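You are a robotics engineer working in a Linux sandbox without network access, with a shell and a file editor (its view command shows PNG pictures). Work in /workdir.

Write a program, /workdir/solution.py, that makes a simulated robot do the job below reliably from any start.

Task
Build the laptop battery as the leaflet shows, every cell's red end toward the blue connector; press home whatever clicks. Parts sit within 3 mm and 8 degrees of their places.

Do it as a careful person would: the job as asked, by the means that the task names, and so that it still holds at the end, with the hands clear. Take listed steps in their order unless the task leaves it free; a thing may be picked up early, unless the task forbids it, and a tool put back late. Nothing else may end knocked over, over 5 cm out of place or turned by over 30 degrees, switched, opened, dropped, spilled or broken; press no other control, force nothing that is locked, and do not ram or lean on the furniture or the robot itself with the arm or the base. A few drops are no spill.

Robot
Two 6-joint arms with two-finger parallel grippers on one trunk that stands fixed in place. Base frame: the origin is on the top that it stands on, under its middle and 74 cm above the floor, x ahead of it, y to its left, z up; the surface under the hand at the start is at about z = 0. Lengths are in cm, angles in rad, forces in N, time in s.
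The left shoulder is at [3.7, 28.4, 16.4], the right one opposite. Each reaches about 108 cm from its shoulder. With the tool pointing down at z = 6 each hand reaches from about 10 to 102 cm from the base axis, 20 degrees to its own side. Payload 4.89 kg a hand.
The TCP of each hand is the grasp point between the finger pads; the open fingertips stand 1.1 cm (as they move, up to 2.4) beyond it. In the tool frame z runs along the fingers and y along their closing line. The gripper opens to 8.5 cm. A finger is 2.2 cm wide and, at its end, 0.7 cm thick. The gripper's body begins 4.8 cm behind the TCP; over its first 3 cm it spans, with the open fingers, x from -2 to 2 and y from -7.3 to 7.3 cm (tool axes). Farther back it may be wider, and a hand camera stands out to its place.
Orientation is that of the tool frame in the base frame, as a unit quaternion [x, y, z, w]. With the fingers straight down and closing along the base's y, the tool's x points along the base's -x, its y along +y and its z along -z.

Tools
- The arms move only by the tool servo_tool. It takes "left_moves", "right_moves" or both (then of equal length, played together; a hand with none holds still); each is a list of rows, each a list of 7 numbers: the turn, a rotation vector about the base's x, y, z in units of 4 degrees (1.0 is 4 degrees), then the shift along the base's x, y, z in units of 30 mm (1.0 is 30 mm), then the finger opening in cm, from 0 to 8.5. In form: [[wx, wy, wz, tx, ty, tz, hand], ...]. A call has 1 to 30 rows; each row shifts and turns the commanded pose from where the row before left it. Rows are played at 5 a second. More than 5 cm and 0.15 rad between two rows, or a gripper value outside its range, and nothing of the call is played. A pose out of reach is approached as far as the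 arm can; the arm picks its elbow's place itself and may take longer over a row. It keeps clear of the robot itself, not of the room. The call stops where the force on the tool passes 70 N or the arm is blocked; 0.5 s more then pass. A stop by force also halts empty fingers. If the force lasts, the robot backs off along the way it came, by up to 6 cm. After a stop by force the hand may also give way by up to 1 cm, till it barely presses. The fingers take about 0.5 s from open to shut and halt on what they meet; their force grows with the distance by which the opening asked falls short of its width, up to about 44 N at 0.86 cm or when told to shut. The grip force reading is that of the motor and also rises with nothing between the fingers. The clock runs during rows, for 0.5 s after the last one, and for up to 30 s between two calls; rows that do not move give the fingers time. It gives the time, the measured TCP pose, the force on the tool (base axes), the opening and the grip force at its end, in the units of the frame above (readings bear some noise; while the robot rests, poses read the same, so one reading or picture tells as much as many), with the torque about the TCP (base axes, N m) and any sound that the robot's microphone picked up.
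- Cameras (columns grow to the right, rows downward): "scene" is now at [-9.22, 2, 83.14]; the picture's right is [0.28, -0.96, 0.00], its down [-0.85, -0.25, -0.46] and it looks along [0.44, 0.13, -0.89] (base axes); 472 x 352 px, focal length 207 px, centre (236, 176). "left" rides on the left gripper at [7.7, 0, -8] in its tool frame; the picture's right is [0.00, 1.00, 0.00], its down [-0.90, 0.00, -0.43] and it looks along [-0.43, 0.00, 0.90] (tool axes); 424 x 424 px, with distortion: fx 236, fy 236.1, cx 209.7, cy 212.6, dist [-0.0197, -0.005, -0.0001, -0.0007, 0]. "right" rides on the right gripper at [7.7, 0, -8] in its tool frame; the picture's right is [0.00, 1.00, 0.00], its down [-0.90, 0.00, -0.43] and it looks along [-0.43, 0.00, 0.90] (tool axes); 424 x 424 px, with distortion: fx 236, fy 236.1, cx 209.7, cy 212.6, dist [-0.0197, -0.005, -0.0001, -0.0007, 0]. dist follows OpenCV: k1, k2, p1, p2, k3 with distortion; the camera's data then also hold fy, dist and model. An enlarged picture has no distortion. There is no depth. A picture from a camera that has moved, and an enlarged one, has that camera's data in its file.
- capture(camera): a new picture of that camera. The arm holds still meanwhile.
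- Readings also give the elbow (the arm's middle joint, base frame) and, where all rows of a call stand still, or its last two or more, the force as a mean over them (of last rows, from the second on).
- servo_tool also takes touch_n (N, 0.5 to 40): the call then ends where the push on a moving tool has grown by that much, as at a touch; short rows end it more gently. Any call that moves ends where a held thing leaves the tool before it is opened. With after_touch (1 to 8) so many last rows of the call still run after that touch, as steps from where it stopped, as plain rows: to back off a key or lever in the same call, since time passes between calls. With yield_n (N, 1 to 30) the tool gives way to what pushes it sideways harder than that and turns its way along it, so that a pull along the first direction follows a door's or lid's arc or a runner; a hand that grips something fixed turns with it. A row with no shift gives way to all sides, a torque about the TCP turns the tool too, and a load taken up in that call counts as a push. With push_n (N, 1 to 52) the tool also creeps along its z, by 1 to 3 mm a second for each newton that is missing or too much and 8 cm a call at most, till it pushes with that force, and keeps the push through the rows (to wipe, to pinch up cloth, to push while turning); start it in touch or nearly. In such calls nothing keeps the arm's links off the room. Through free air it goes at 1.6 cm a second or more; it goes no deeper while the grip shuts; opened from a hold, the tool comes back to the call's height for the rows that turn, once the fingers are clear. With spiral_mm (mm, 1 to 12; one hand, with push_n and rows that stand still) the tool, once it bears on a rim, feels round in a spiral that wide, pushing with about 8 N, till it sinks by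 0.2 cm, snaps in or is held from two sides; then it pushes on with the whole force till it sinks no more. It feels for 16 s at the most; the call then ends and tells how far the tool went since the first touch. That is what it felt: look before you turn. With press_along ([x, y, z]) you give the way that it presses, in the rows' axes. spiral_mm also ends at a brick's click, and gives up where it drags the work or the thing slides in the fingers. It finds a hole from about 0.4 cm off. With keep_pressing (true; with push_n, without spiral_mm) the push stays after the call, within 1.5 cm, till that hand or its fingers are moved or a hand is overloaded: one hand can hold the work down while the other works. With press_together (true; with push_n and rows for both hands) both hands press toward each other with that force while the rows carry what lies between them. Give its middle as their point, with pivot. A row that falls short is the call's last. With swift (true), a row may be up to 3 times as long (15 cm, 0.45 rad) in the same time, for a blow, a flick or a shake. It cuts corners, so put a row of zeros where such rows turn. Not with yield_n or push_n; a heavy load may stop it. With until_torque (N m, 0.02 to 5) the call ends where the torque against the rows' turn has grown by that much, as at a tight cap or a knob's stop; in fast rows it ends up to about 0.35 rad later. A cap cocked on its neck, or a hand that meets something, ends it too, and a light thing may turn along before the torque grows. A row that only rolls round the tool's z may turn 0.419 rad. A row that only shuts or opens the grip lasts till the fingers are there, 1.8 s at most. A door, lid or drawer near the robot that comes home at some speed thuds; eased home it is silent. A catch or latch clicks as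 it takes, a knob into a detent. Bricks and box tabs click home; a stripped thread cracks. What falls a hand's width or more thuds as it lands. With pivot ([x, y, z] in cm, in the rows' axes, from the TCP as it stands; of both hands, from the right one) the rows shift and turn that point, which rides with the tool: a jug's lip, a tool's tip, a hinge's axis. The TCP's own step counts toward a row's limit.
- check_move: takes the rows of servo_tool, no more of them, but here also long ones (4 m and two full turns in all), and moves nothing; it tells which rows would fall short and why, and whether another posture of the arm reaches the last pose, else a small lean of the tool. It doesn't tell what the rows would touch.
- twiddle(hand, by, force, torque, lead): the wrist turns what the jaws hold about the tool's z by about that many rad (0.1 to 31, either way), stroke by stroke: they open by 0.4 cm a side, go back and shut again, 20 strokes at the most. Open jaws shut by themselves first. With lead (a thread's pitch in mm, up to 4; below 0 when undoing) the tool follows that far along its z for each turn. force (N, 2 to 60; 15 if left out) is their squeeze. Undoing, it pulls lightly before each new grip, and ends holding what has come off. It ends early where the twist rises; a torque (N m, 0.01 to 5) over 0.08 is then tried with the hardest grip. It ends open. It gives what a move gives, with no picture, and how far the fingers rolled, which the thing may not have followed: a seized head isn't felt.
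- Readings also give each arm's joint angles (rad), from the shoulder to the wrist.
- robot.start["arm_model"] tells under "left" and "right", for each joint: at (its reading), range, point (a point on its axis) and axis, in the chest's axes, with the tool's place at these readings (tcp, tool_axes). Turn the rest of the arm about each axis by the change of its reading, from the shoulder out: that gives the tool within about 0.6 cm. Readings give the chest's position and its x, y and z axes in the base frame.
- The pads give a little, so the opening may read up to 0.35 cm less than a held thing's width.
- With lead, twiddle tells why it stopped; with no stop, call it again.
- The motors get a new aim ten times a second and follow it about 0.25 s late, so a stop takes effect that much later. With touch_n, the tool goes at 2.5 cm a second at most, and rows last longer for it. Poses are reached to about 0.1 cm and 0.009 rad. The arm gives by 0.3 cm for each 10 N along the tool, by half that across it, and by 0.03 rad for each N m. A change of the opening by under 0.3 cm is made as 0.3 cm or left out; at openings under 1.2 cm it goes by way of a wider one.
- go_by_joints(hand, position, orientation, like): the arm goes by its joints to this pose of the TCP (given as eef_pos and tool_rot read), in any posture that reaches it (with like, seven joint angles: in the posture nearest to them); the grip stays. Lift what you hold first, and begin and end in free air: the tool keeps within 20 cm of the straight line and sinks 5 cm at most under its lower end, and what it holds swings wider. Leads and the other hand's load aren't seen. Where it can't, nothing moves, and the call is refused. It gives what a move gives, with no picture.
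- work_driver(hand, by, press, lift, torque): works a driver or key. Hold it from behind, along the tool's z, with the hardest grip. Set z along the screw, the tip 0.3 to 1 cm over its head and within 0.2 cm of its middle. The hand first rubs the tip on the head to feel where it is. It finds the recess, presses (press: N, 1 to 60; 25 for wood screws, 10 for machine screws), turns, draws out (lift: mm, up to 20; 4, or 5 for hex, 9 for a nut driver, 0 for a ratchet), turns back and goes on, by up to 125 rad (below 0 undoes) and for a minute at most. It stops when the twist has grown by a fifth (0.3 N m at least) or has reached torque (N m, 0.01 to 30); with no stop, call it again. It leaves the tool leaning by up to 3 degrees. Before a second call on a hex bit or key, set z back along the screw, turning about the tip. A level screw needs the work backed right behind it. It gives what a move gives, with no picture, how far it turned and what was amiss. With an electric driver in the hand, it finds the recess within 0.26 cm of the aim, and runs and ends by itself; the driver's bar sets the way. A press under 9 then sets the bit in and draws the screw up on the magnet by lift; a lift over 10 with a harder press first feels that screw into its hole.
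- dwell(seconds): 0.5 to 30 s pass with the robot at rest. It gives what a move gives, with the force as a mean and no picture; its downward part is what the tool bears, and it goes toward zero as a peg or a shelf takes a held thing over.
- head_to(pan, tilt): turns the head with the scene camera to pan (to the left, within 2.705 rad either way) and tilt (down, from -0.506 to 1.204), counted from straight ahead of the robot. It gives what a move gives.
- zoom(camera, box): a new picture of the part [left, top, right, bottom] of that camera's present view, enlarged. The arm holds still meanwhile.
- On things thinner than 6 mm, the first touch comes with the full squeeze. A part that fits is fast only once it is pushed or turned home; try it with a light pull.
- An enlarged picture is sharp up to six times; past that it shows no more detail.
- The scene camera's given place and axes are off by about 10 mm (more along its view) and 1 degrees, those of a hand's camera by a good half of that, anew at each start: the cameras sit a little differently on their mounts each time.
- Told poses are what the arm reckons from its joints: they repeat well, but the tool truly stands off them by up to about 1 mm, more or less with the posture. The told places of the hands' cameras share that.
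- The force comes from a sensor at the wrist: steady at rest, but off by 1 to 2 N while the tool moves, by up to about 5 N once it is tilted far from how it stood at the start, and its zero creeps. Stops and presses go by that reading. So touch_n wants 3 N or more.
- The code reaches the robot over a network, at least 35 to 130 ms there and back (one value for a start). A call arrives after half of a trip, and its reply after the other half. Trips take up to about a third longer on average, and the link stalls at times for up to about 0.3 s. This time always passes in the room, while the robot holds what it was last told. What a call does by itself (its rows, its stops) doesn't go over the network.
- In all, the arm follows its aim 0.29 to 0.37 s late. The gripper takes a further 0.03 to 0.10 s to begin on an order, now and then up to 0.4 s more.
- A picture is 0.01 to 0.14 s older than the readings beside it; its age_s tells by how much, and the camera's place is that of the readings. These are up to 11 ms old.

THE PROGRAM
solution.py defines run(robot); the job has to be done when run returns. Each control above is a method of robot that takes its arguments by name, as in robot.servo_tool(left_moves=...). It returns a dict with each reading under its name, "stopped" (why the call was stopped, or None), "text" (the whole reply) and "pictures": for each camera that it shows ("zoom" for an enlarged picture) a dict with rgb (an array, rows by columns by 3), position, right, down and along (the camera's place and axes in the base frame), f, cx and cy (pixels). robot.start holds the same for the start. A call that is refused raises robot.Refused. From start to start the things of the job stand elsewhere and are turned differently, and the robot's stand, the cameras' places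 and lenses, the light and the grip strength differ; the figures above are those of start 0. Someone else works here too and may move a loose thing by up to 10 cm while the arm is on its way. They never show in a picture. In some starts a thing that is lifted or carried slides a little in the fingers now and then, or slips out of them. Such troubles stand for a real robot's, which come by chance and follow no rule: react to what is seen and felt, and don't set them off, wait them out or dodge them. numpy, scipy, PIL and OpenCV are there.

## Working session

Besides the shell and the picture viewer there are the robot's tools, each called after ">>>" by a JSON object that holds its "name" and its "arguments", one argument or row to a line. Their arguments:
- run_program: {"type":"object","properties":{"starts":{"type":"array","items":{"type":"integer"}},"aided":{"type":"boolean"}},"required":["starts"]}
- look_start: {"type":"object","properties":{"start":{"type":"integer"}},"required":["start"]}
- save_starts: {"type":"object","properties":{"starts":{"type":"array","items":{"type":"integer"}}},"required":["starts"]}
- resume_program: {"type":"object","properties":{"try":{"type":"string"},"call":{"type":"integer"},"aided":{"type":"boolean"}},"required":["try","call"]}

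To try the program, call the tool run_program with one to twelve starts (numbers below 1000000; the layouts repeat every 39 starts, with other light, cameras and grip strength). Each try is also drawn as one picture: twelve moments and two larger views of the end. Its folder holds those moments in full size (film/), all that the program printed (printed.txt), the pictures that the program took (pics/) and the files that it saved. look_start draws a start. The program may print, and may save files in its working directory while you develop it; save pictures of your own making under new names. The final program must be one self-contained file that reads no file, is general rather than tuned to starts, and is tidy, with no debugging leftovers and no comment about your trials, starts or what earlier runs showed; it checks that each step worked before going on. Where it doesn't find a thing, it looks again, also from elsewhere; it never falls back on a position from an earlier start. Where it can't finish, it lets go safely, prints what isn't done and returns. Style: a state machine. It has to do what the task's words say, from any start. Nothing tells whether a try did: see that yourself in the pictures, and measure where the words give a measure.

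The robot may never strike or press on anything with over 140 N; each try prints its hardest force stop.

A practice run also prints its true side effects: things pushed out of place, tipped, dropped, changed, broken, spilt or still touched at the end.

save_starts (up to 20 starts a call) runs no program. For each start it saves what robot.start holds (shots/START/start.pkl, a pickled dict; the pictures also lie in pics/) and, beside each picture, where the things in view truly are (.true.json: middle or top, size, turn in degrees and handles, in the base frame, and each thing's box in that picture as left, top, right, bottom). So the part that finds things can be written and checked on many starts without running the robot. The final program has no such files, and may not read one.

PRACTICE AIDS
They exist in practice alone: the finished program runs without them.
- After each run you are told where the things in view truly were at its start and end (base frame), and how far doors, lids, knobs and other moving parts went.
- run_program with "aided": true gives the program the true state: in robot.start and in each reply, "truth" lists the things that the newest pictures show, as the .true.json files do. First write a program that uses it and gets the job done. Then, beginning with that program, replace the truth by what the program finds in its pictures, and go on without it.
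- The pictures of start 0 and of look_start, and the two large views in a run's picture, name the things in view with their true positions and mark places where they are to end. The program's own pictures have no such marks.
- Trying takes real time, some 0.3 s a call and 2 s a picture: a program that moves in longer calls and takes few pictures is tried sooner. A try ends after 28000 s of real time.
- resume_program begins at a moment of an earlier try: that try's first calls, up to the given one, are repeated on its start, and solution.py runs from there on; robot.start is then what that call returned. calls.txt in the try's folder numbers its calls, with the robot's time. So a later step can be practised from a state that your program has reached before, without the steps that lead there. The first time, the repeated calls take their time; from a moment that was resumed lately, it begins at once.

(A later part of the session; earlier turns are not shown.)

```bash
cd /workdir && ls && wc -l src/* dev/*.py && cat build.sh && cat src/a_geom.py src/b_arm.py
```

```text
build.sh
dev
pics
runs
shots
solution.py
src
start0
   123 src/a_geom.py
   260 src/b_arm.py
   198 src/c_vision.py
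   122 src/d_shell.py
   417 src/e_parts.py
   109 src/f_bench.py
   483 src/g_task.py
    51 dev/base.py
    53 dev/base2.py
    37 dev/calib0.py
    41 dev/calib1.py
    26 dev/dims.py
    15 dev/e1.py
    52 dev/e10.py
    26 dev/e11.py
    32 dev/e2.py
    16 dev/e3.py
    28 dev/e4.py
    20 dev/e5.py
    21 dev/e6.py
    22 dev/e7.py
     8 dev/e8.py
    18 dev/e9.py
    22 dev/log.py
    42 dev/meas.py
    21 dev/off.py
    11 dev/recal.py
    19 dev/sheet.py
   118 dev/trace.py
     8 dev/x_goon.py
    58 dev/x_reach.py
    60 dev/x_survey.py
  2537 total
#!/bin/bash
cd /workdir
if [ "$1" = final ]; then cat src/*.py > solution.py; else
( cat src/*.py dev/log.py; echo "STATES='survey calibrate take_stock search choose examine pick set_aside insert press check recover leave'.split()+[s for s in ('straighten','inspect','put_back','rest') if hasattr(Assembly,s)]"; cat dev/trace.py; for f in "$@"; do cat $f; done ) > solution.py; fi
python3 -c "import ast;ast.parse(open('/workdir/solution.py').read())" && (python3 -m pyflakes solution.py 2>/dev/null | head)
"""Builds the laptop battery of the leaflet.  Lengths are in cm, forces in N, angles in degrees unless said."""
import cv2
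import numpy as np
from scipy.ndimage import map_coordinates
from scipy.optimize import least_squares
from scipy.spatial import ConvexHull
from scipy.spatial.transform import Rotation

# ---------------------------------------------------------------- geometry

X, Y, UP = np.eye(3)
DOWN = np.diag([-1.0, 1.0, -1.0])


def vec(*values):
    return np.array(values, float)


def unit(v):
    return v / np.linalg.norm(v)


def turn(axis, degrees):
    return Rotation.from_rotvec(unit(np.asarray(axis, float)) * np.radians(degrees)).as_matrix()


def rotvec(matrix):
    return Rotation.from_matrix(matrix).as_rotvec()


def angle_between(a, b):
    return np.degrees(np.arccos(np.clip(unit(a) @ unit(b), -1, 1)))


def bearing(v):
    return np.degrees(np.arctan2(v[1], v[0]))


def level(v):
    return unit(vec(v[0], v[1], 0))


def wrap(degrees, period=360):
    return (degrees + period / 2) % period - period / 2


def axes(x, z):
    """Right-handed axes with z as given and x as near to the given one as can be."""
    z = unit(np.asarray(z, float))
    y = unit(np.cross(z, x))
    return np.column_stack([np.cross(y, z), y, z])


class Pose:
    """A place and three axes."""

    def __init__(self, p, R=np.eye(3)):
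        self.p, self.R = np.array(p, float), np.array(R, float)

    def __call__(self, points):
        return np.asarray(points, float) @ self.R.T + self.p

    def __matmul__(self, other):
        return Pose(self(other.p), self.R @ other.R)

    def local(self, points):
        return (np.asarray(points, float) - self.p) @ self.R

    def inverse(self):
        return Pose(-self.p @ self.R, self.R.T)

    def shifted(self, by):
        return Pose(self.p + by, self.R)

    def raised(self, by):
        return self.shifted(UP * by)

    def turned(self, rotation, about):
        return Pose(about + rotation @ (self.p - about), rotation @ self.R)

    def degrees_from(self, other):
        return np.degrees(np.linalg.norm(rotvec(self.R @ other.R.T)))

    def cm_from(self, other):
        return np.linalg.norm(self.p - other.p)


class Solid:
    """A box, or a cylinder along its own x, that the arms keep clear of."""

    def __init__(self, pose, size, cylinder=False):
        self.pose, self.half, self.cylinder = pose, np.asarray(size, float) / 2, cylinder

    def distance(self, points):
        q = np.abs(self.pose.local(np.atleast_2d(points)))
        if self.cylinder:
            q = np.column_stack([q[:, 0], np.hypot(q[:, 1], q[:, 2])]) - self.half[:2]
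        else:
            q = q - self.half
        return np.linalg.norm(np.maximum(q, 0), axis=1) + np.minimum(q.max(axis=1), 0)


def corners(size, middle=(0, 0, 0)):
    signs = np.array([[i, j, k] for i in (-1, 1) for j in (-1, 1) for k in (-1, 1)])
    return signs * np.asarray(size) / 2 + middle


def bevelled(size, bevel):
    return np.vstack([corners(size - 2 * bevel * (1 - axis)) for axis in np.eye(3)])


def ring(middle, radius, a, b, count=24):
    t = np.linspace(0, 2 * np.pi, count, endpoint=False)[:, None]
    return np.asarray(middle) + radius * (np.cos(t) * a + np.sin(t) * b)


def skin(xs, ys, zs, step):
    """Points all over the faces of the box that spans these ranges."""
    ticks = [np.linspace(lo, hi, int(np.ceil(abs(hi - lo) / step)) + 1) for lo, hi in (xs, ys, zs)]
    grid = np.stack(np.meshgrid(*ticks, indexing="ij"), axis=-1)
    outside = np.ones(grid.shape[:3], bool)
    outside[1:-1, 1:-1, 1:-1] = False
    return grid[outside]


# ---------------------------------------------------------------- the arms

class Trouble(Exception):
    """A step did not work out; the state machine decides what comes next."""


class Dropped(Trouble):
    """The held part left the fingers."""


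CAMERA = Pose((7.7, 0, -8), turn(Y, -25.5) @ turn(UP, 90))
OPEN = 8.5
PAD_HALF = 1.1
UPPER_ARM, FOREARM, WRIST_LINK, WRIST_TO_TCP, WRIST_OFFSET = 42.5, 39.2, 10.0, 24.2, 13.35
ROLL_RANGE = 171
TRAVEL_HEIGHT = 9.5
PALM = np.vstack([skin((-2, 2), (-6.5, 6.5), (-7.8, -5.2), 1.0), skin((-3.8, 3.8), (-4.3, 4.3), (-14, -7.8), 1.5),
                  skin((4, 9.6), (-2.6, 2.6), (-11.5, -7.3), 1.0), skin((-5.6, -3.8), (-2.6, 2.6), (-12, -7.4), 1.0)])


def fingertip(opening):
    """How far the fingertips stand beyond the TCP."""
    return np.sqrt(32.66 - (opening / 2 - 0.53) ** 2) - 3.32


def hand_points(opening):
    tip, face = fingertip(opening), opening / 2
    finger = np.vstack([skin((-PAD_HALF, PAD_HALF), (face, face + 0.68), (tip - 3.7, tip), 0.35),
                        skin((-0.75, 0.75), (face + 0.68, face + 1.35), (tip - 3.2, tip - 0.6), 0.5),
                        skin((-1.4, 1.4), (face + 0.3, face + 2.2), (tip - 4.8, tip - 3.2), 0.8),
                        skin((-1.9, 1.9), (face + 0.3, face + 3.2), (tip - 7, tip - 4.8), 1.0)])
    return np.vstack([finger, finger * (1, -1, 1), PALM])


class Arm:
    """One arm with its gripper and its camera."""

    def __init__(self, robot, name):
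        self.robot, self.name = robot, name
        self.side = 1 if name == "left" else -1
        self.base = np.add(robot.start["chest position"], robot.start["arm_model"][name]["point"][0])
        self.lens = robot.start["pictures"][name]
        self.mount, self.white, self.calibrated = Pose((0, 0, 0)), None, False
        self.bias = np.zeros(3)
        self.snaps = 0
        self.board_height = None
        self.station = None
        self.read(robot.start)
        self.align(self.lens)
        self.aim, self.opening = self.pose, OPEN

    # readings

    def read(self, reply):
        rotation = Rotation.from_quat(reply[self.name + "_tool_rot"]).as_matrix()
        self.pose = Pose(reply[self.name + "_eef_pos"] + self.bias, rotation)
        self.width = reply[self.name + "_gripper_width"]
        self.force = np.array(reply[self.name + "_wrist_force"])
        self.snaps += any("snap" in line or "click" in line for line in reply["text"].splitlines() if line.startswith("heard"))

    def align(self, picture):
        """Brings the pose readings into the frame that the pictures are told in."""
        change = picture["position"] - self.pose(CAMERA.p)
        self.bias = self.bias + change
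        self.pose = self.pose.shifted(change)
        return change

    # kinematics

    def wrist(self, p, z):
        """The wrist's middle, the way that the arm points, and the way from the forearm's end to the wrist."""
        middle = p - WRIST_TO_TCP * z
        out = (middle - self.base)[:2]
        pan = np.arctan2(out[1], out[0]) + self.side * np.arcsin(min(1, WRIST_OFFSET / np.linalg.norm(out)))
        ahead = vec(np.cos(pan), np.sin(pan), 0)
        return middle, ahead, unit(np.cross(z, np.cross(UP, ahead)))

    def roll(self, pose):
        z, x = pose.R[:, 2], -pose.R[:, 0]
        link = self.wrist(pose.p, z)[2]
        return np.degrees(np.arctan2(np.cross(x, link) @ z, link @ x))

    def posed(self, p, z, roll):
        return Pose(p, axes(-turn(-z, roll) @ self.wrist(p, z)[2], z))

    def links(self, pose):
        """Middles of balls of 5 cm radius that fill the wrist and the forearm; None if the pose is beyond reach."""
        z = pose.R[:, 2]
        middle, ahead, link = self.wrist(pose.p, z)
        joint = middle - WRIST_LINK * link
        out, up = (joint - self.base) @ ahead, joint[2] - self.base[2]
        span = np.hypot(out, up)
        if not 12 < span < UPPER_ARM + FOREARM - 0.7 or np.linalg.norm((middle - self.base)[:2]) < 22:
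            return None
        lift = np.arctan2(up, out) + np.arccos((span ** 2 + UPPER_ARM ** 2 - FOREARM ** 2) / (2 * span * UPPER_ARM))
        elbow = self.base + UPPER_ARM * (np.cos(lift) * ahead + np.sin(lift) * UP)
        chain = [pose.p - 16 * z, middle, middle - 4 * z, middle + 3 * link, joint - 4 * link, joint,
                 self.base + out * ahead + up * UP, elbow]
        return np.vstack([np.linspace(a, b, 4) for a, b in zip(chain, chain[1:])])

    def clearance(self, pose, opening, solids, load=None):
        """The least distance from the hand, its load and the arm to the solids; negative if the pose won't do."""
        balls = self.links(pose)
        if balls is None or abs(self.roll(pose)) > ROLL_RANGE:
            return -9.0
        hand = hand_points(opening)
        points = pose(hand if load is None else np.vstack([hand, load]))
        least = 9.0
        for solid in solids:
            least = min(least, solid.distance(balls).min() - 5)
            if solid.distance(pose.p)[0] < 20:
                least = min(least, solid.distance(points).min())
        return least

    def sweep(self, a, b, step=4.0, swing=7.5):
        """Poses from a to b, with the wrist rolling the way that its range allows."""
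        roll_a, roll_b = self.roll(a), self.roll(b)
        count = int(np.ceil(max(a.cm_from(b) / step, a.degrees_from(b) / swing, 1e-6)))
        plain = a.degrees_from(b) < 20 and abs(roll_b - roll_a) < 180
        spin = rotvec(b.R @ a.R.T)
        while True:
            poses = []
            for t in np.arange(1, count + 1) / count:
                p = a.p + (b.p - a.p) * t
                if plain:
                    poses.append(Pose(p, Rotation.from_rotvec(spin * t).as_matrix() @ a.R))
                else:
                    z = unit(a.R[:, 2] * (1 - t) + b.R[:, 2] * t)
                    poses.append(self.posed(p, z, roll_a + (roll_b - roll_a) * t))
            widest = max(p.degrees_from(q) for p, q in zip([a] + poses, poses))
            if widest <= swing + 0.3:
                return poses
            count = int(np.ceil(count * widest / swing))

    def trail(self, start, stops, **pace):
        return [p for a, b in zip([start] + stops, stops) for p in self.sweep(a, b, **pace)]

    def rows(self, poses, opening):
        return [[float(v) for v in (*np.degrees(rotvec(b.R @ a.R.T)) / 4, *(b.p - a.p) / 3, opening)]
                for a, b in zip([self.aim] + poses, poses)]

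    # planning

    def reaches(self, stops):
        """Asks the robot whether it can pass through these poses."""
        for step in (12, 20, 40):
            poses = self.trail(self.aim, stops, step=step, swing=3 * step)
            if len(poses) <= 30:
                break
        try:
            reply = self.robot.check_move(**{self.name + "_moves": self.rows(poses[:30], self.opening)})
        except self.robot.Refused:
            return False
        return "every row is in reach" in reply["text"]

    def route(self, goal, solids, opening=None, load=None, then=()):
        """Stops on a free way to goal, from where the arm can also go on through the poses of then; or None."""
        opening = self.opening if opening is None else opening
        start = self.aim
        margin = min(1.0, self.clearance(goal, opening, solids, load), self.clearance(start, opening, solids, load)) - 0.05
        height = max(TRAVEL_HEIGHT, min(start.p[2], goal.p[2]))
        risen, over = (pose.raised(max(0, height - pose.p[2])) for pose in (start, goal))
        middle = self.posed(vec(31, (start.p[1] + goal.p[1]) / 2, max(height, 18)), -UP, (self.roll(start) + self.roll(goal)) / 2)
        backed = [pose.shifted(vec(min(0, 36 - pose.p[0]), 0, 3)) for pose in (risen, over)]
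        ways = [[goal], [risen, over, goal], [risen, middle, over, goal], [risen, *backed, over, goal],
                [risen, middle, goal], [middle, goal]]
        refusals = 0
        for stops in ways:
            stops = [b for a, b in zip([start] + stops, stops) if a.cm_from(b) > 0.01 or a.degrees_from(b) > 0.1] or [goal]
            poses = self.trail(start, stops, step=2.5, swing=12)
            room = (self.clearance(p, opening, solids, load) - self.berth(p, start, goal, margin) for p in poses)
            if refusals < 2 and all(r >= 0 for r in room):
                if self.reaches(stops + list(then)):
                    return stops
                refusals += 1
        return None

    @staticmethod
    def berth(pose, start, goal, at_ends):
        """The room to leave round the arm: more in mid-way, where it is fast and cuts corners."""
        away = min(np.linalg.norm((pose.p - end.p)[:2]) for end in (start, goal))
        return min(1.4, at_ends + 0.2 * away)

    # moving

    def play(self, poses, **options):
        """Runs through the poses, one to a row; True if a touch ended it."""
        for first in range(0, len(poses), 30):
            batch = poses[first:first + 30]
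            reply = self.robot.servo_tool(**{self.name + "_moves": self.rows(batch, self.opening)}, **options)
            self.read(reply)
            self.station = None
            stopped = reply["stopped"]
            self.aim = self.pose if stopped else batch[-1]
            if not stopped:
                continue
            if "as much as was asked" in stopped:
                return True
            if "left the tool" in stopped:
                raise Dropped("the part slipped out of the fingers")
            raise Trouble("the %s arm was stopped: %s" % (self.name, stopped))
        return False

    def move(self, *stops, opening=None, step=4.0):
        """Goes through free air to the last stop and makes sure that it got there."""
        if opening is not None:
            self.opening = opening
        goal = stops[-1]
        self.play(self.trail(self.aim, list(stops), step=step) + [goal])
        for _ in range(3):
            if self.pose.cm_from(goal) < 0.14 and self.pose.degrees_from(goal) < 0.7:
                return
            if self.pose.cm_from(goal) > 4:
                break
            self.play([goal] * 2)
            if self.pose.cm_from(goal) >= 0.14 or self.pose.degrees_from(goal) >= 0.7:
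                self.aim = self.pose
                self.play(self.sweep(self.aim, goal, step=1.0) + [goal])
        self.aim = self.pose
        if self.pose.cm_from(goal) > 0.3 or self.pose.degrees_from(goal) > 1.5:
            raise Trouble("the %s arm fell short" % self.name)

    def feel(self, goal, force=4.0, step=0.12, fast_for=0.0):
        """Creeps straight to goal, the first stretch briskly; True if it met something on the way."""
        way = goal.p - self.aim.p
        fast_for = min(fast_for, np.linalg.norm(way) - 0.05)
        poses, start = [], self.aim
        if fast_for > 0:
            start = Pose(self.aim.p + unit(way) * fast_for, goal.R)
            poses = self.sweep(self.aim, start, step=0.45)
        return self.play(poses + self.sweep(start, goal, step=step) + [goal], touch_n=force)

    def push(self, most):
        """Presses straight down, ever harder, till a catch snaps or the force is reached; True if one snapped."""
        snaps = self.snaps
        for _ in range(12):
            if self.snaps > snaps or self.force[2] > most - 2:
                break
            self.play([self.aim.raised(-min(0.25, 0.03 * (most - self.force[2])))])
        return self.snaps > snaps

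    def grip(self, opening):
        self.opening = opening
        self.play([self.aim] * 2)
        return self.width

    def snap(self, target=None, field=None):
        """A picture, enlarged round target so that it spans field cm there."""
        box = [0.0, 0.0, 424.0, 424.0]
        if target is not None:
            x, y, depth = (self.pose @ CAMERA @ self.mount).local(target)
            f = self.lens["f"]
            half = np.clip(f * field / 2 / depth, 35.5, 211)
            middle = np.clip(vec(self.lens["cx"] + f * x / depth, self.lens["cy"] + f * y / depth), half, 424 - half)
            box = [float(v) for v in (*(middle - half), *(middle + half))]
        picture = self.robot.zoom(camera=self.name, box=box)["pictures"]["zoom"]
        self.aim = self.aim.shifted(self.align(picture))
        return View(picture, self)
```

```bash
cd /workdir && cat src/c_vision.py src/d_shell.py
```

```text
# ---------------------------------------------------------------- pictures

HUES = {"red": (3, 20, 0.40), "green": (140, 42, 0.27), "gold": (43, 13, 0.48), "blue": (218, 20, 0.42),
        "orange": (24, 9, 0.60)}


def ramp(values, middle, width):
    return np.clip((values - middle) / width + 0.5, 0, 1)


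class View:
    """One picture with its camera."""

    def __init__(self, picture, arm):
        self.arm, self.tool, self.opening = arm, arm.pose, arm.width
        self.told = Pose(picture["position"], np.column_stack([picture[k] for k in ("right", "down", "along")]))
        self.f, self.centre = picture["f"], vec(picture["cx"], picture["cy"])
        rgb = cv2.GaussianBlur(picture["rgb"].astype(np.float32) / 255, (0, 0), 0.7)
        if arm.white is None:
            arm.white = self.colour_cast(rgb)
        self.rgb = rgb / arm.white
        self.grey = self.rgb.mean(axis=2)
        self.hue, self.saturation, self.value = cv2.split(cv2.cvtColor(self.rgb, cv2.COLOR_RGB2HSV))
        self.maps = {}

    @staticmethod
    def colour_cast(rgb):
        """The colour of the pale things that fill most of a wide view."""
        pixels = rgb.reshape(-1, 3)
        top = pixels.max(axis=1)
        pale = pixels[(top > np.median(top) * 0.7) & (top < 0.98) & (pixels.min(axis=1) > 0.68 * top)]
        cast = np.mean(pale / pale.mean(axis=1, keepdims=True), axis=0) if len(pale) else np.ones(3)
        return cast.astype(np.float32)

    @property
    def camera(self):
        return self.told @ self.arm.mount

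    def project(self, points):
        q = self.camera.local(points)
        return self.centre + self.f * q[..., :2] / np.maximum(q[..., 2:], 0.1)

    def scale(self, point):
        """Pixels to the cm at a point."""
        return self.f / max(self.camera.local(point)[2], 0.1)

    def rays(self, pixels):
        q = (np.asarray(pixels, float) - self.centre) / self.f
        return np.concatenate([q, np.ones_like(q[..., :1])], axis=-1) @ self.camera.R.T

    def at_height(self, pixels, z):
        rays, origin = self.rays(pixels), self.camera.p
        return origin + rays * ((z - origin[2]) / np.minimum(rays[..., 2:], -0.05))

    def inside(self, pixels, margin=0):
        return np.all((pixels >= margin) & (pixels <= np.array(self.grey.shape[::-1]) - 1 - margin), axis=-1)

    def sample(self, image, pixels):
        return map_coordinates(image, [pixels[..., 1], pixels[..., 0]], order=1, mode="nearest")

    def tint(self, name):
        """How much each pixel has the named colour, from 0 to 1."""
        if name not in self.maps:
            if name == "cell":
                self.maps[name] = np.minimum(1, cv2.morphologyEx(self.tint("green") + self.tint("red"), cv2.MORPH_CLOSE, np.ones((5, 5))))
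            elif name == "bright":
                self.maps[name] = np.log(np.maximum(self.rgb.min(axis=2), 0.03)) * 2.2
            elif name == "dark":
                self.maps[name] = -np.minimum(self.value / np.percentile(self.value, 85), 1) * 1.8
            else:
                hue, spread, least = HUES[name]
                self.maps[name] = (ramp(spread - np.abs(wrap(self.hue - hue)), 0, 8) * ramp(self.saturation, least, 0.2)
                                   * ramp(self.value, 0.1, 0.08)).astype(np.float32)
        return self.maps[name]

    def fingers(self):
        """The pixels that the hand's own fingers cover."""
        if "fingers" not in self.maps:
            mask = np.zeros(self.grey.shape, np.uint8)
            tip, face = fingertip(self.opening), self.opening / 2
            for side in (-1, 1):
                for size, middle in (((2.3, 0.75, 3.8), (0, face + 0.33, tip - 1.85)), ((1.6, 0.9, 3.2), (0, face + 1, tip - 2.1)),
                                     ((3.2, 3.2, 4.5), (0, face + 1.7, tip - 5.5))):
                    mask |= self.silhouette(self.tool(corners(size, middle) * (1, side, 1)))
            self.maps["fingers"] = mask.astype(np.float32)
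        return self.maps["fingers"]

    def silhouette(self, points):
        """The pixels that a convex body covers."""
        hull = cv2.convexHull(np.clip(self.project(points), -9000, 9000).round().astype(np.int32))
        return cv2.fillConvexPoly(np.zeros(self.grey.shape, np.uint8), hull, 1)

    def against_ground(self, z):
        """Each pixel's brightness over that of its surroundings on the level z."""
        cm = self.scale(self.at_height(vec(212, 212), z))
        small = cv2.resize(np.clip(self.grey * 200, 1, 255).astype(np.uint8), None, fx=2 / cm, fy=2 / cm, interpolation=cv2.INTER_AREA)
        return self.grey * 200 / cv2.resize(cv2.medianBlur(small, 15), self.grey.shape[::-1])

    def blobs(self, mask, z):
        """The patches of a mask as (middle, area, outline), laid on the level z."""
        count, labels, stats, middles = cv2.connectedComponentsWithStats((mask & (self.fingers() < 0.5)).astype(np.uint8))
        found = []
        for index in range(1, count):
            if stats[index, cv2.CC_STAT_AREA] >= 4:
                middle, across, down = self.at_height(middles[index] + [[0, 0], [1, 0], [0, 1]], z)
                area = stats[index, cv2.CC_STAT_AREA] * np.linalg.norm(np.cross(across - middle, down - middle))
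                hull = cv2.convexHull(np.argwhere(labels == index)[:, ::-1].astype(np.int32))[:, 0]
                found.append((middle, area, self.at_height(hull, z)))
        return found

    def edges(self, points, pose, tint, sign, reach):
        """Spots on the outline of a convex body, their outward normals, and where the picture has its edge."""
        pixels = self.project(pose(points))
        order = ConvexHull(pixels, qhull_options="QJ").vertices
        nexts = np.roll(order, -1)
        sides = pixels[nexts] - pixels[order]
        lengths = np.maximum(np.linalg.norm(sides, axis=1), 1e-9)
        counts = np.round(lengths / max(5, lengths.sum() / 110)).astype(int)
        counts = np.maximum(counts, (5 if len(order) <= 6 else 1) * (lengths > 2))
        index = np.repeat(np.arange(len(order)), counts)
        share = np.concatenate([np.linspace(0, 1, n + 2)[1:-1] for n in counts])[:, None]
        spots = points[order[index]] * (1 - share) + points[nexts[index]] * share
        normals = sides[index][:, ::-1] * (1, -1) / lengths[index][:, None]
        pixels = self.project(pose(spots))
        shown = self.inside(pixels, 4) & (self.sample(self.fingers(), pixels) < 0.5)
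        spots, normals, pixels = spots[shown], normals[shown], pixels[shown]
        if not len(spots):
            return spots, normals, pixels, np.zeros(0, bool)
        span = max(2.0, reach * self.scale(pose.p))
        band = int(np.clip(span / 2, 4, 8))
        offsets = np.arange(-int(2 * span) - band, int(2 * span) + band + 1) / 2
        sums = np.cumsum(self.sample(self.tint(tint), pixels[:, None] + offsets[:, None] * normals[:, None]), axis=1)
        steps = (2 * sums[:, band:-band] - sums[:, :-2 * band] - sums[:, 2 * band:]) / band
        steps = sign * steps if sign else np.abs(steps)
        offsets = offsets[band:-band] + 0.25
        best = np.argmax(steps * (1 - 0.35 * (offsets / span) ** 2), axis=1)
        peak = steps[np.arange(len(best)), best]
        near = np.abs(offsets - offsets[best][:, None]) <= band / 2
        weights = np.maximum(steps - 0.6 * peak[:, None], 0) * near + 1e-9 * near
        shift = (weights * offsets).sum(axis=1) / weights.sum(axis=1)
        return spots, normals, pixels + shift[:, None] * normals, peak > 0.25


LEVEL = vec(0.5, 0.5, 0.02, 0.1, 0.1, 10)


def fit(kind, start, views, spread, frame=np.eye(3), reach=0.5):
    """Moves a model till its outline lies on the edges in the views; gives the pose and the share of the outline found.

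    spread tells how far the pose may be from start: in cm along, and in degrees about, the axes of frame.
    """
    spread = np.concatenate([spread[:3], np.radians(spread[3:])])
    delta, support = np.zeros(6), 0.0

    def moved(d):
        return Pose(start.p + frame @ d[:3], Rotation.from_rotvec(frame @ d[3:]).as_matrix() @ start.R)

    for span in (reach, reach, reach / 2, max(reach / 4, 0.08), 0.07):
        pose = moved(delta)
        matches = [(view, *view.edges(points, pose, tint, sign, span))
                   for view in views for points, tint, sign in kind.outlines(view, pose)]
        matches = [m for m in matches if len(m[1])]
        if not matches:
            return start, 0.0
        found = np.concatenate([m[4] for m in matches])
        grain = np.concatenate([np.full(len(m[1]), np.hypot(0.012, 0.5 / m[0].scale(pose.p))) for m in matches])

        def misses(d):
            at = moved(d)
            return np.concatenate([((view.project(at(spots)) - edge) * normals).sum(axis=1) / view.scale(pose.p)
                                   for view, spots, normals, edge, _ in matches])

        for _ in range(4):
            miss = misses(delta)
            slopes = np.column_stack([(misses(delta + 1e-4 * e) - miss) / 1e-4 for e in np.eye(6)])
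            weight = found / (1 + (miss / np.maximum(span / 3, grain)) ** 2) / (8 * grain ** 2)
            normal = slopes.T @ (slopes * weight[:, None]) + np.diag(spread ** -2.0)
            delta = delta - np.linalg.solve(normal, slopes.T @ (weight * miss) + delta / spread ** 2)
        support = np.sum(found * np.exp(-(misses(delta) / (0.03 + 2 * grain)) ** 2)) / max(len(found), 12)
    return moved(delta), support


def triangulate(view_a, pixels_a, view_b, pixels_b):
    """Where the rays through matched pixels meet, and by how much they miss each other."""
    a, b = view_a.rays(pixels_a), view_b.rays(pixels_b)
    gap = view_b.camera.p - view_a.camera.p
    across = np.cross(a, b)
    square = (across ** 2).sum(axis=1)
    along = (np.cross(gap, b) * across).sum(axis=1) / square
    return view_a.camera.p + a * along[:, None], np.abs(across @ gap) / np.sqrt(square)


def rectangle(outline):
    """Middle, length, width and heading of the smallest rectangle round a level outline."""
    (x, y), (a, b), heading = cv2.minAreaRect(outline[:, :2].astype(np.float32))
    return vec(x, y, outline[0, 2]), max(a, b), min(a, b), heading if a >= b else heading + 90


# ---------------------------------------------------------------- the lower shell
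# Its frame: the origin is under its middle, on the board; x runs toward the connector, y toward the
# protection board's channel, z up.

SHELL_SIZE = vec(24.18, 5.6, 1.0)
FLOOR = 0.2
MIDDLE_RIB = -0.25
ROWS = (0.85, -1.35)
SLOTS = (-11.175, -4.315, 2.545, 9.405)
BAYS = (-7.745, -0.885, 5.975)
PEGS = (-5.705, 1.155, 8.015)
CROSSES = np.array([(bay + 2.64, row, FLOOR) for bay in BAYS for row in ROWS])
BOARD_SIZE, BOARD_MIDDLE = vec(68, 27, 1.0), vec(0, 0.5, -0.5)


def flat_pose(p, yaw):
    return Pose(p, turn(UP, yaw))


def find_crosses(view, z, guess=None):
    """The shell's rough pose from the red plus signs on its floor, and the pixel of each one that shows whole."""
    marks = []
    for middle, area, _ in view.blobs(view.tint("red") > 0.3, z):
        if 0.06 < area < 0.6:
            marks.append(middle)
    marks, best, most = np.array(marks), None, 3.0
    for a in marks:
        for b in marks:
            if abs(np.linalg.norm(b - a) - (BAYS[1] - BAYS[0])) > 0.45:
                continue
            rotation = turn(UP, bearing(b - a))
            for cross in CROSSES[:4]:
                pose = Pose(a - rotation @ cross, rotation)
                hits = np.linalg.norm(pose(CROSSES)[:, None] - marks, axis=2).min(axis=1) < 0.4
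                blank_end = view.project(pose([(u, v, 0.5) for u in (-10.2, -10.7, -11.2) for v in ROWS]))
                merit = hits.sum() - np.median(view.sample(view.value, blank_end))
                likely = hits.sum() > 4 if guess is None else pose.cm_from(guess) < 3.3 and pose.degrees_from(guess) < 15
                if likely and merit > most:
                    best, most = pose, merit
    if best is None:
        return None, {}
    redness = np.maximum(view.rgb[..., 0] - view.rgb[..., 1] - 0.04, 0)
    rows, columns = np.indices(redness.shape)
    found = {}
    for index, cross in enumerate(best(CROSSES)):
        mark = marks[np.argmin(np.linalg.norm(marks - cross, axis=1))]
        pixel, radius = view.project(mark), 0.6 * view.scale(mark)
        if np.linalg.norm(mark - cross) < 0.4 and view.inside(pixel, radius):
            weights = redness * (np.hypot(columns - pixel[0], rows - pixel[1]) < radius)
            weights = np.minimum(weights, 0.6 * weights.max())
            pixel = vec((weights * columns).sum(), (weights * rows).sum()) / weights.sum()
            arms = view.at_height(pixel, mark[2]) + 0.26 * np.array([best.R[:, 0], -best.R[:, 0], best.R[:, 1], -best.R[:, 1]])
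            if view.sample(weights, view.project(arms)).min() > 0.6 * weights.max():
                found[index] = pixel
    return best, found


def solve_mount(arm, sightings, shell):
    """Finds how the camera really sits on the hand, and the shell's pose, from the crosses in several views."""
    def unpack(q):
        return (Pose(q[:3], Rotation.from_rotvec(q[3:6]).as_matrix()),
                Pose(shell.p + q[6:9], turn(UP, q[9]) @ shell.R))

    def misses(q):
        arm.mount, pose = unpack(q)
        seen = [(view.project(pose(CROSSES[i])) - pixel) / view.scale(pose(CROSSES[i]))
                for view, crosses in sightings for i, pixel in crosses.items()]
        return np.concatenate([np.ravel(seen), 0.02 * q[:3], 1.2 * q[3:6]])

    result = least_squares(misses, np.zeros(10), loss="soft_l1", f_scale=0.03, x_scale="jac")
    error = np.sqrt(np.mean(misses(result.x)[:-6] ** 2))
    return unpack(result.x)[1], error


LEAFLET_SIZE, LEAFLET_LEAN = vec(42, 31, 0.6), 60


def leaflet_pose(foot, yaw, lean=LEAFLET_LEAN):
    """The leaflet's frame: the origin in the middle of its lower edge, x along that edge, y up the sheet."""
    return Pose(foot, turn(UP, yaw) @ turn(X, lean))


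def find_leaflet(view_a, view_b, guess):
    """The leaflet's pose, from the print on it as seen from two places; None if too little of it shows."""
    per_cm = 6
    xs, ys = np.meshgrid(np.arange(-34, 34, 1 / per_cm), np.arange(-3, 30, 1 / per_cm))
    sheet = guess(np.dstack([xs, ys, 0 * xs]))
    images, usable = [], np.ones(xs.shape, bool)
    for view in (view_a, view_b):
        pixels = view.project(sheet)
        usable &= view.inside(pixels, 6) & (view.sample(cv2.dilate(view.fingers(), np.ones((15, 15))), pixels) < 0.5)
        grey = view.sample(view.grey, pixels)
        images.append(np.clip(128 + 200 * (grey / (cv2.GaussianBlur(grey, (0, 0), 12) + 0.02) - 1), 0, 255).astype(np.uint8))
    first = cv2.goodFeaturesToTrack(images[0], 500, 0.01, 5, mask=usable.astype(np.uint8))
    if first is None:
        return None
    second = cv2.calcOpticalFlowPyrLK(images[0], images[1], first, None, winSize=(15, 15), maxLevel=2)[0]
    pixels = [view.project(guess(np.column_stack([spots[:, 0] / per_cm + (-34, -3), np.zeros(len(spots))])))
              for view, spots in ((view_a, first), (view_b, second))]
    points, gaps = triangulate(view_a, pixels[0], view_b, pixels[1])
    points = points[(gaps < 0.2) & (points[:, 2] > guess.p[2] + 1.5) & (np.abs(guess.local(points)[:, 2]) < 8)]
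    if len(points) < 30:
        return None
    local = guess.local(points)
    terms = np.column_stack([np.ones(len(local)), local[:, 0], local[:, 1]])
    plane = vec(np.median(local[:, 2]), 0, 0)
    for softness in (1.0, 0.3, 0.1):
        plane = least_squares(lambda q: terms @ q - local[:, 2], plane, loss="cauchy", f_scale=softness).x
    on = points[np.abs(terms @ plane - local[:, 2]) < 0.3]
    if len(on) < 30:
        return None
    normal = guess.R @ unit(vec(-plane[1], -plane[2], 1))
    rotation = axes(np.cross(UP, normal), normal)
    middle = on.mean(axis=0)
    leaflet = Pose(middle + rotation[:, 1] * (guess.p[2] - middle[2]) / rotation[2, 1], rotation)
    xs, ys = np.meshgrid(np.arange(-32, 32, 0.2), np.arange(5, 7, 0.2))
    row = np.maximum(*(view.sample(view.grey, view.project(leaflet(np.dstack([xs, ys, 0 * xs])))) for view in (view_a, view_b)))
    drawn = np.mean(row < 0.7 * np.percentile(row, 80), axis=0)
    cover = [drawn[np.abs(xs[0] - x) < 19.8].sum() - drawn[np.abs(np.abs(xs[0] - x) - 21.3) < 1.5].sum() for x in xs[0]]
    return leaflet.shifted(rotation[:, 0] * xs[0][np.array(cover) > max(cover) - 0.5].mean())
```

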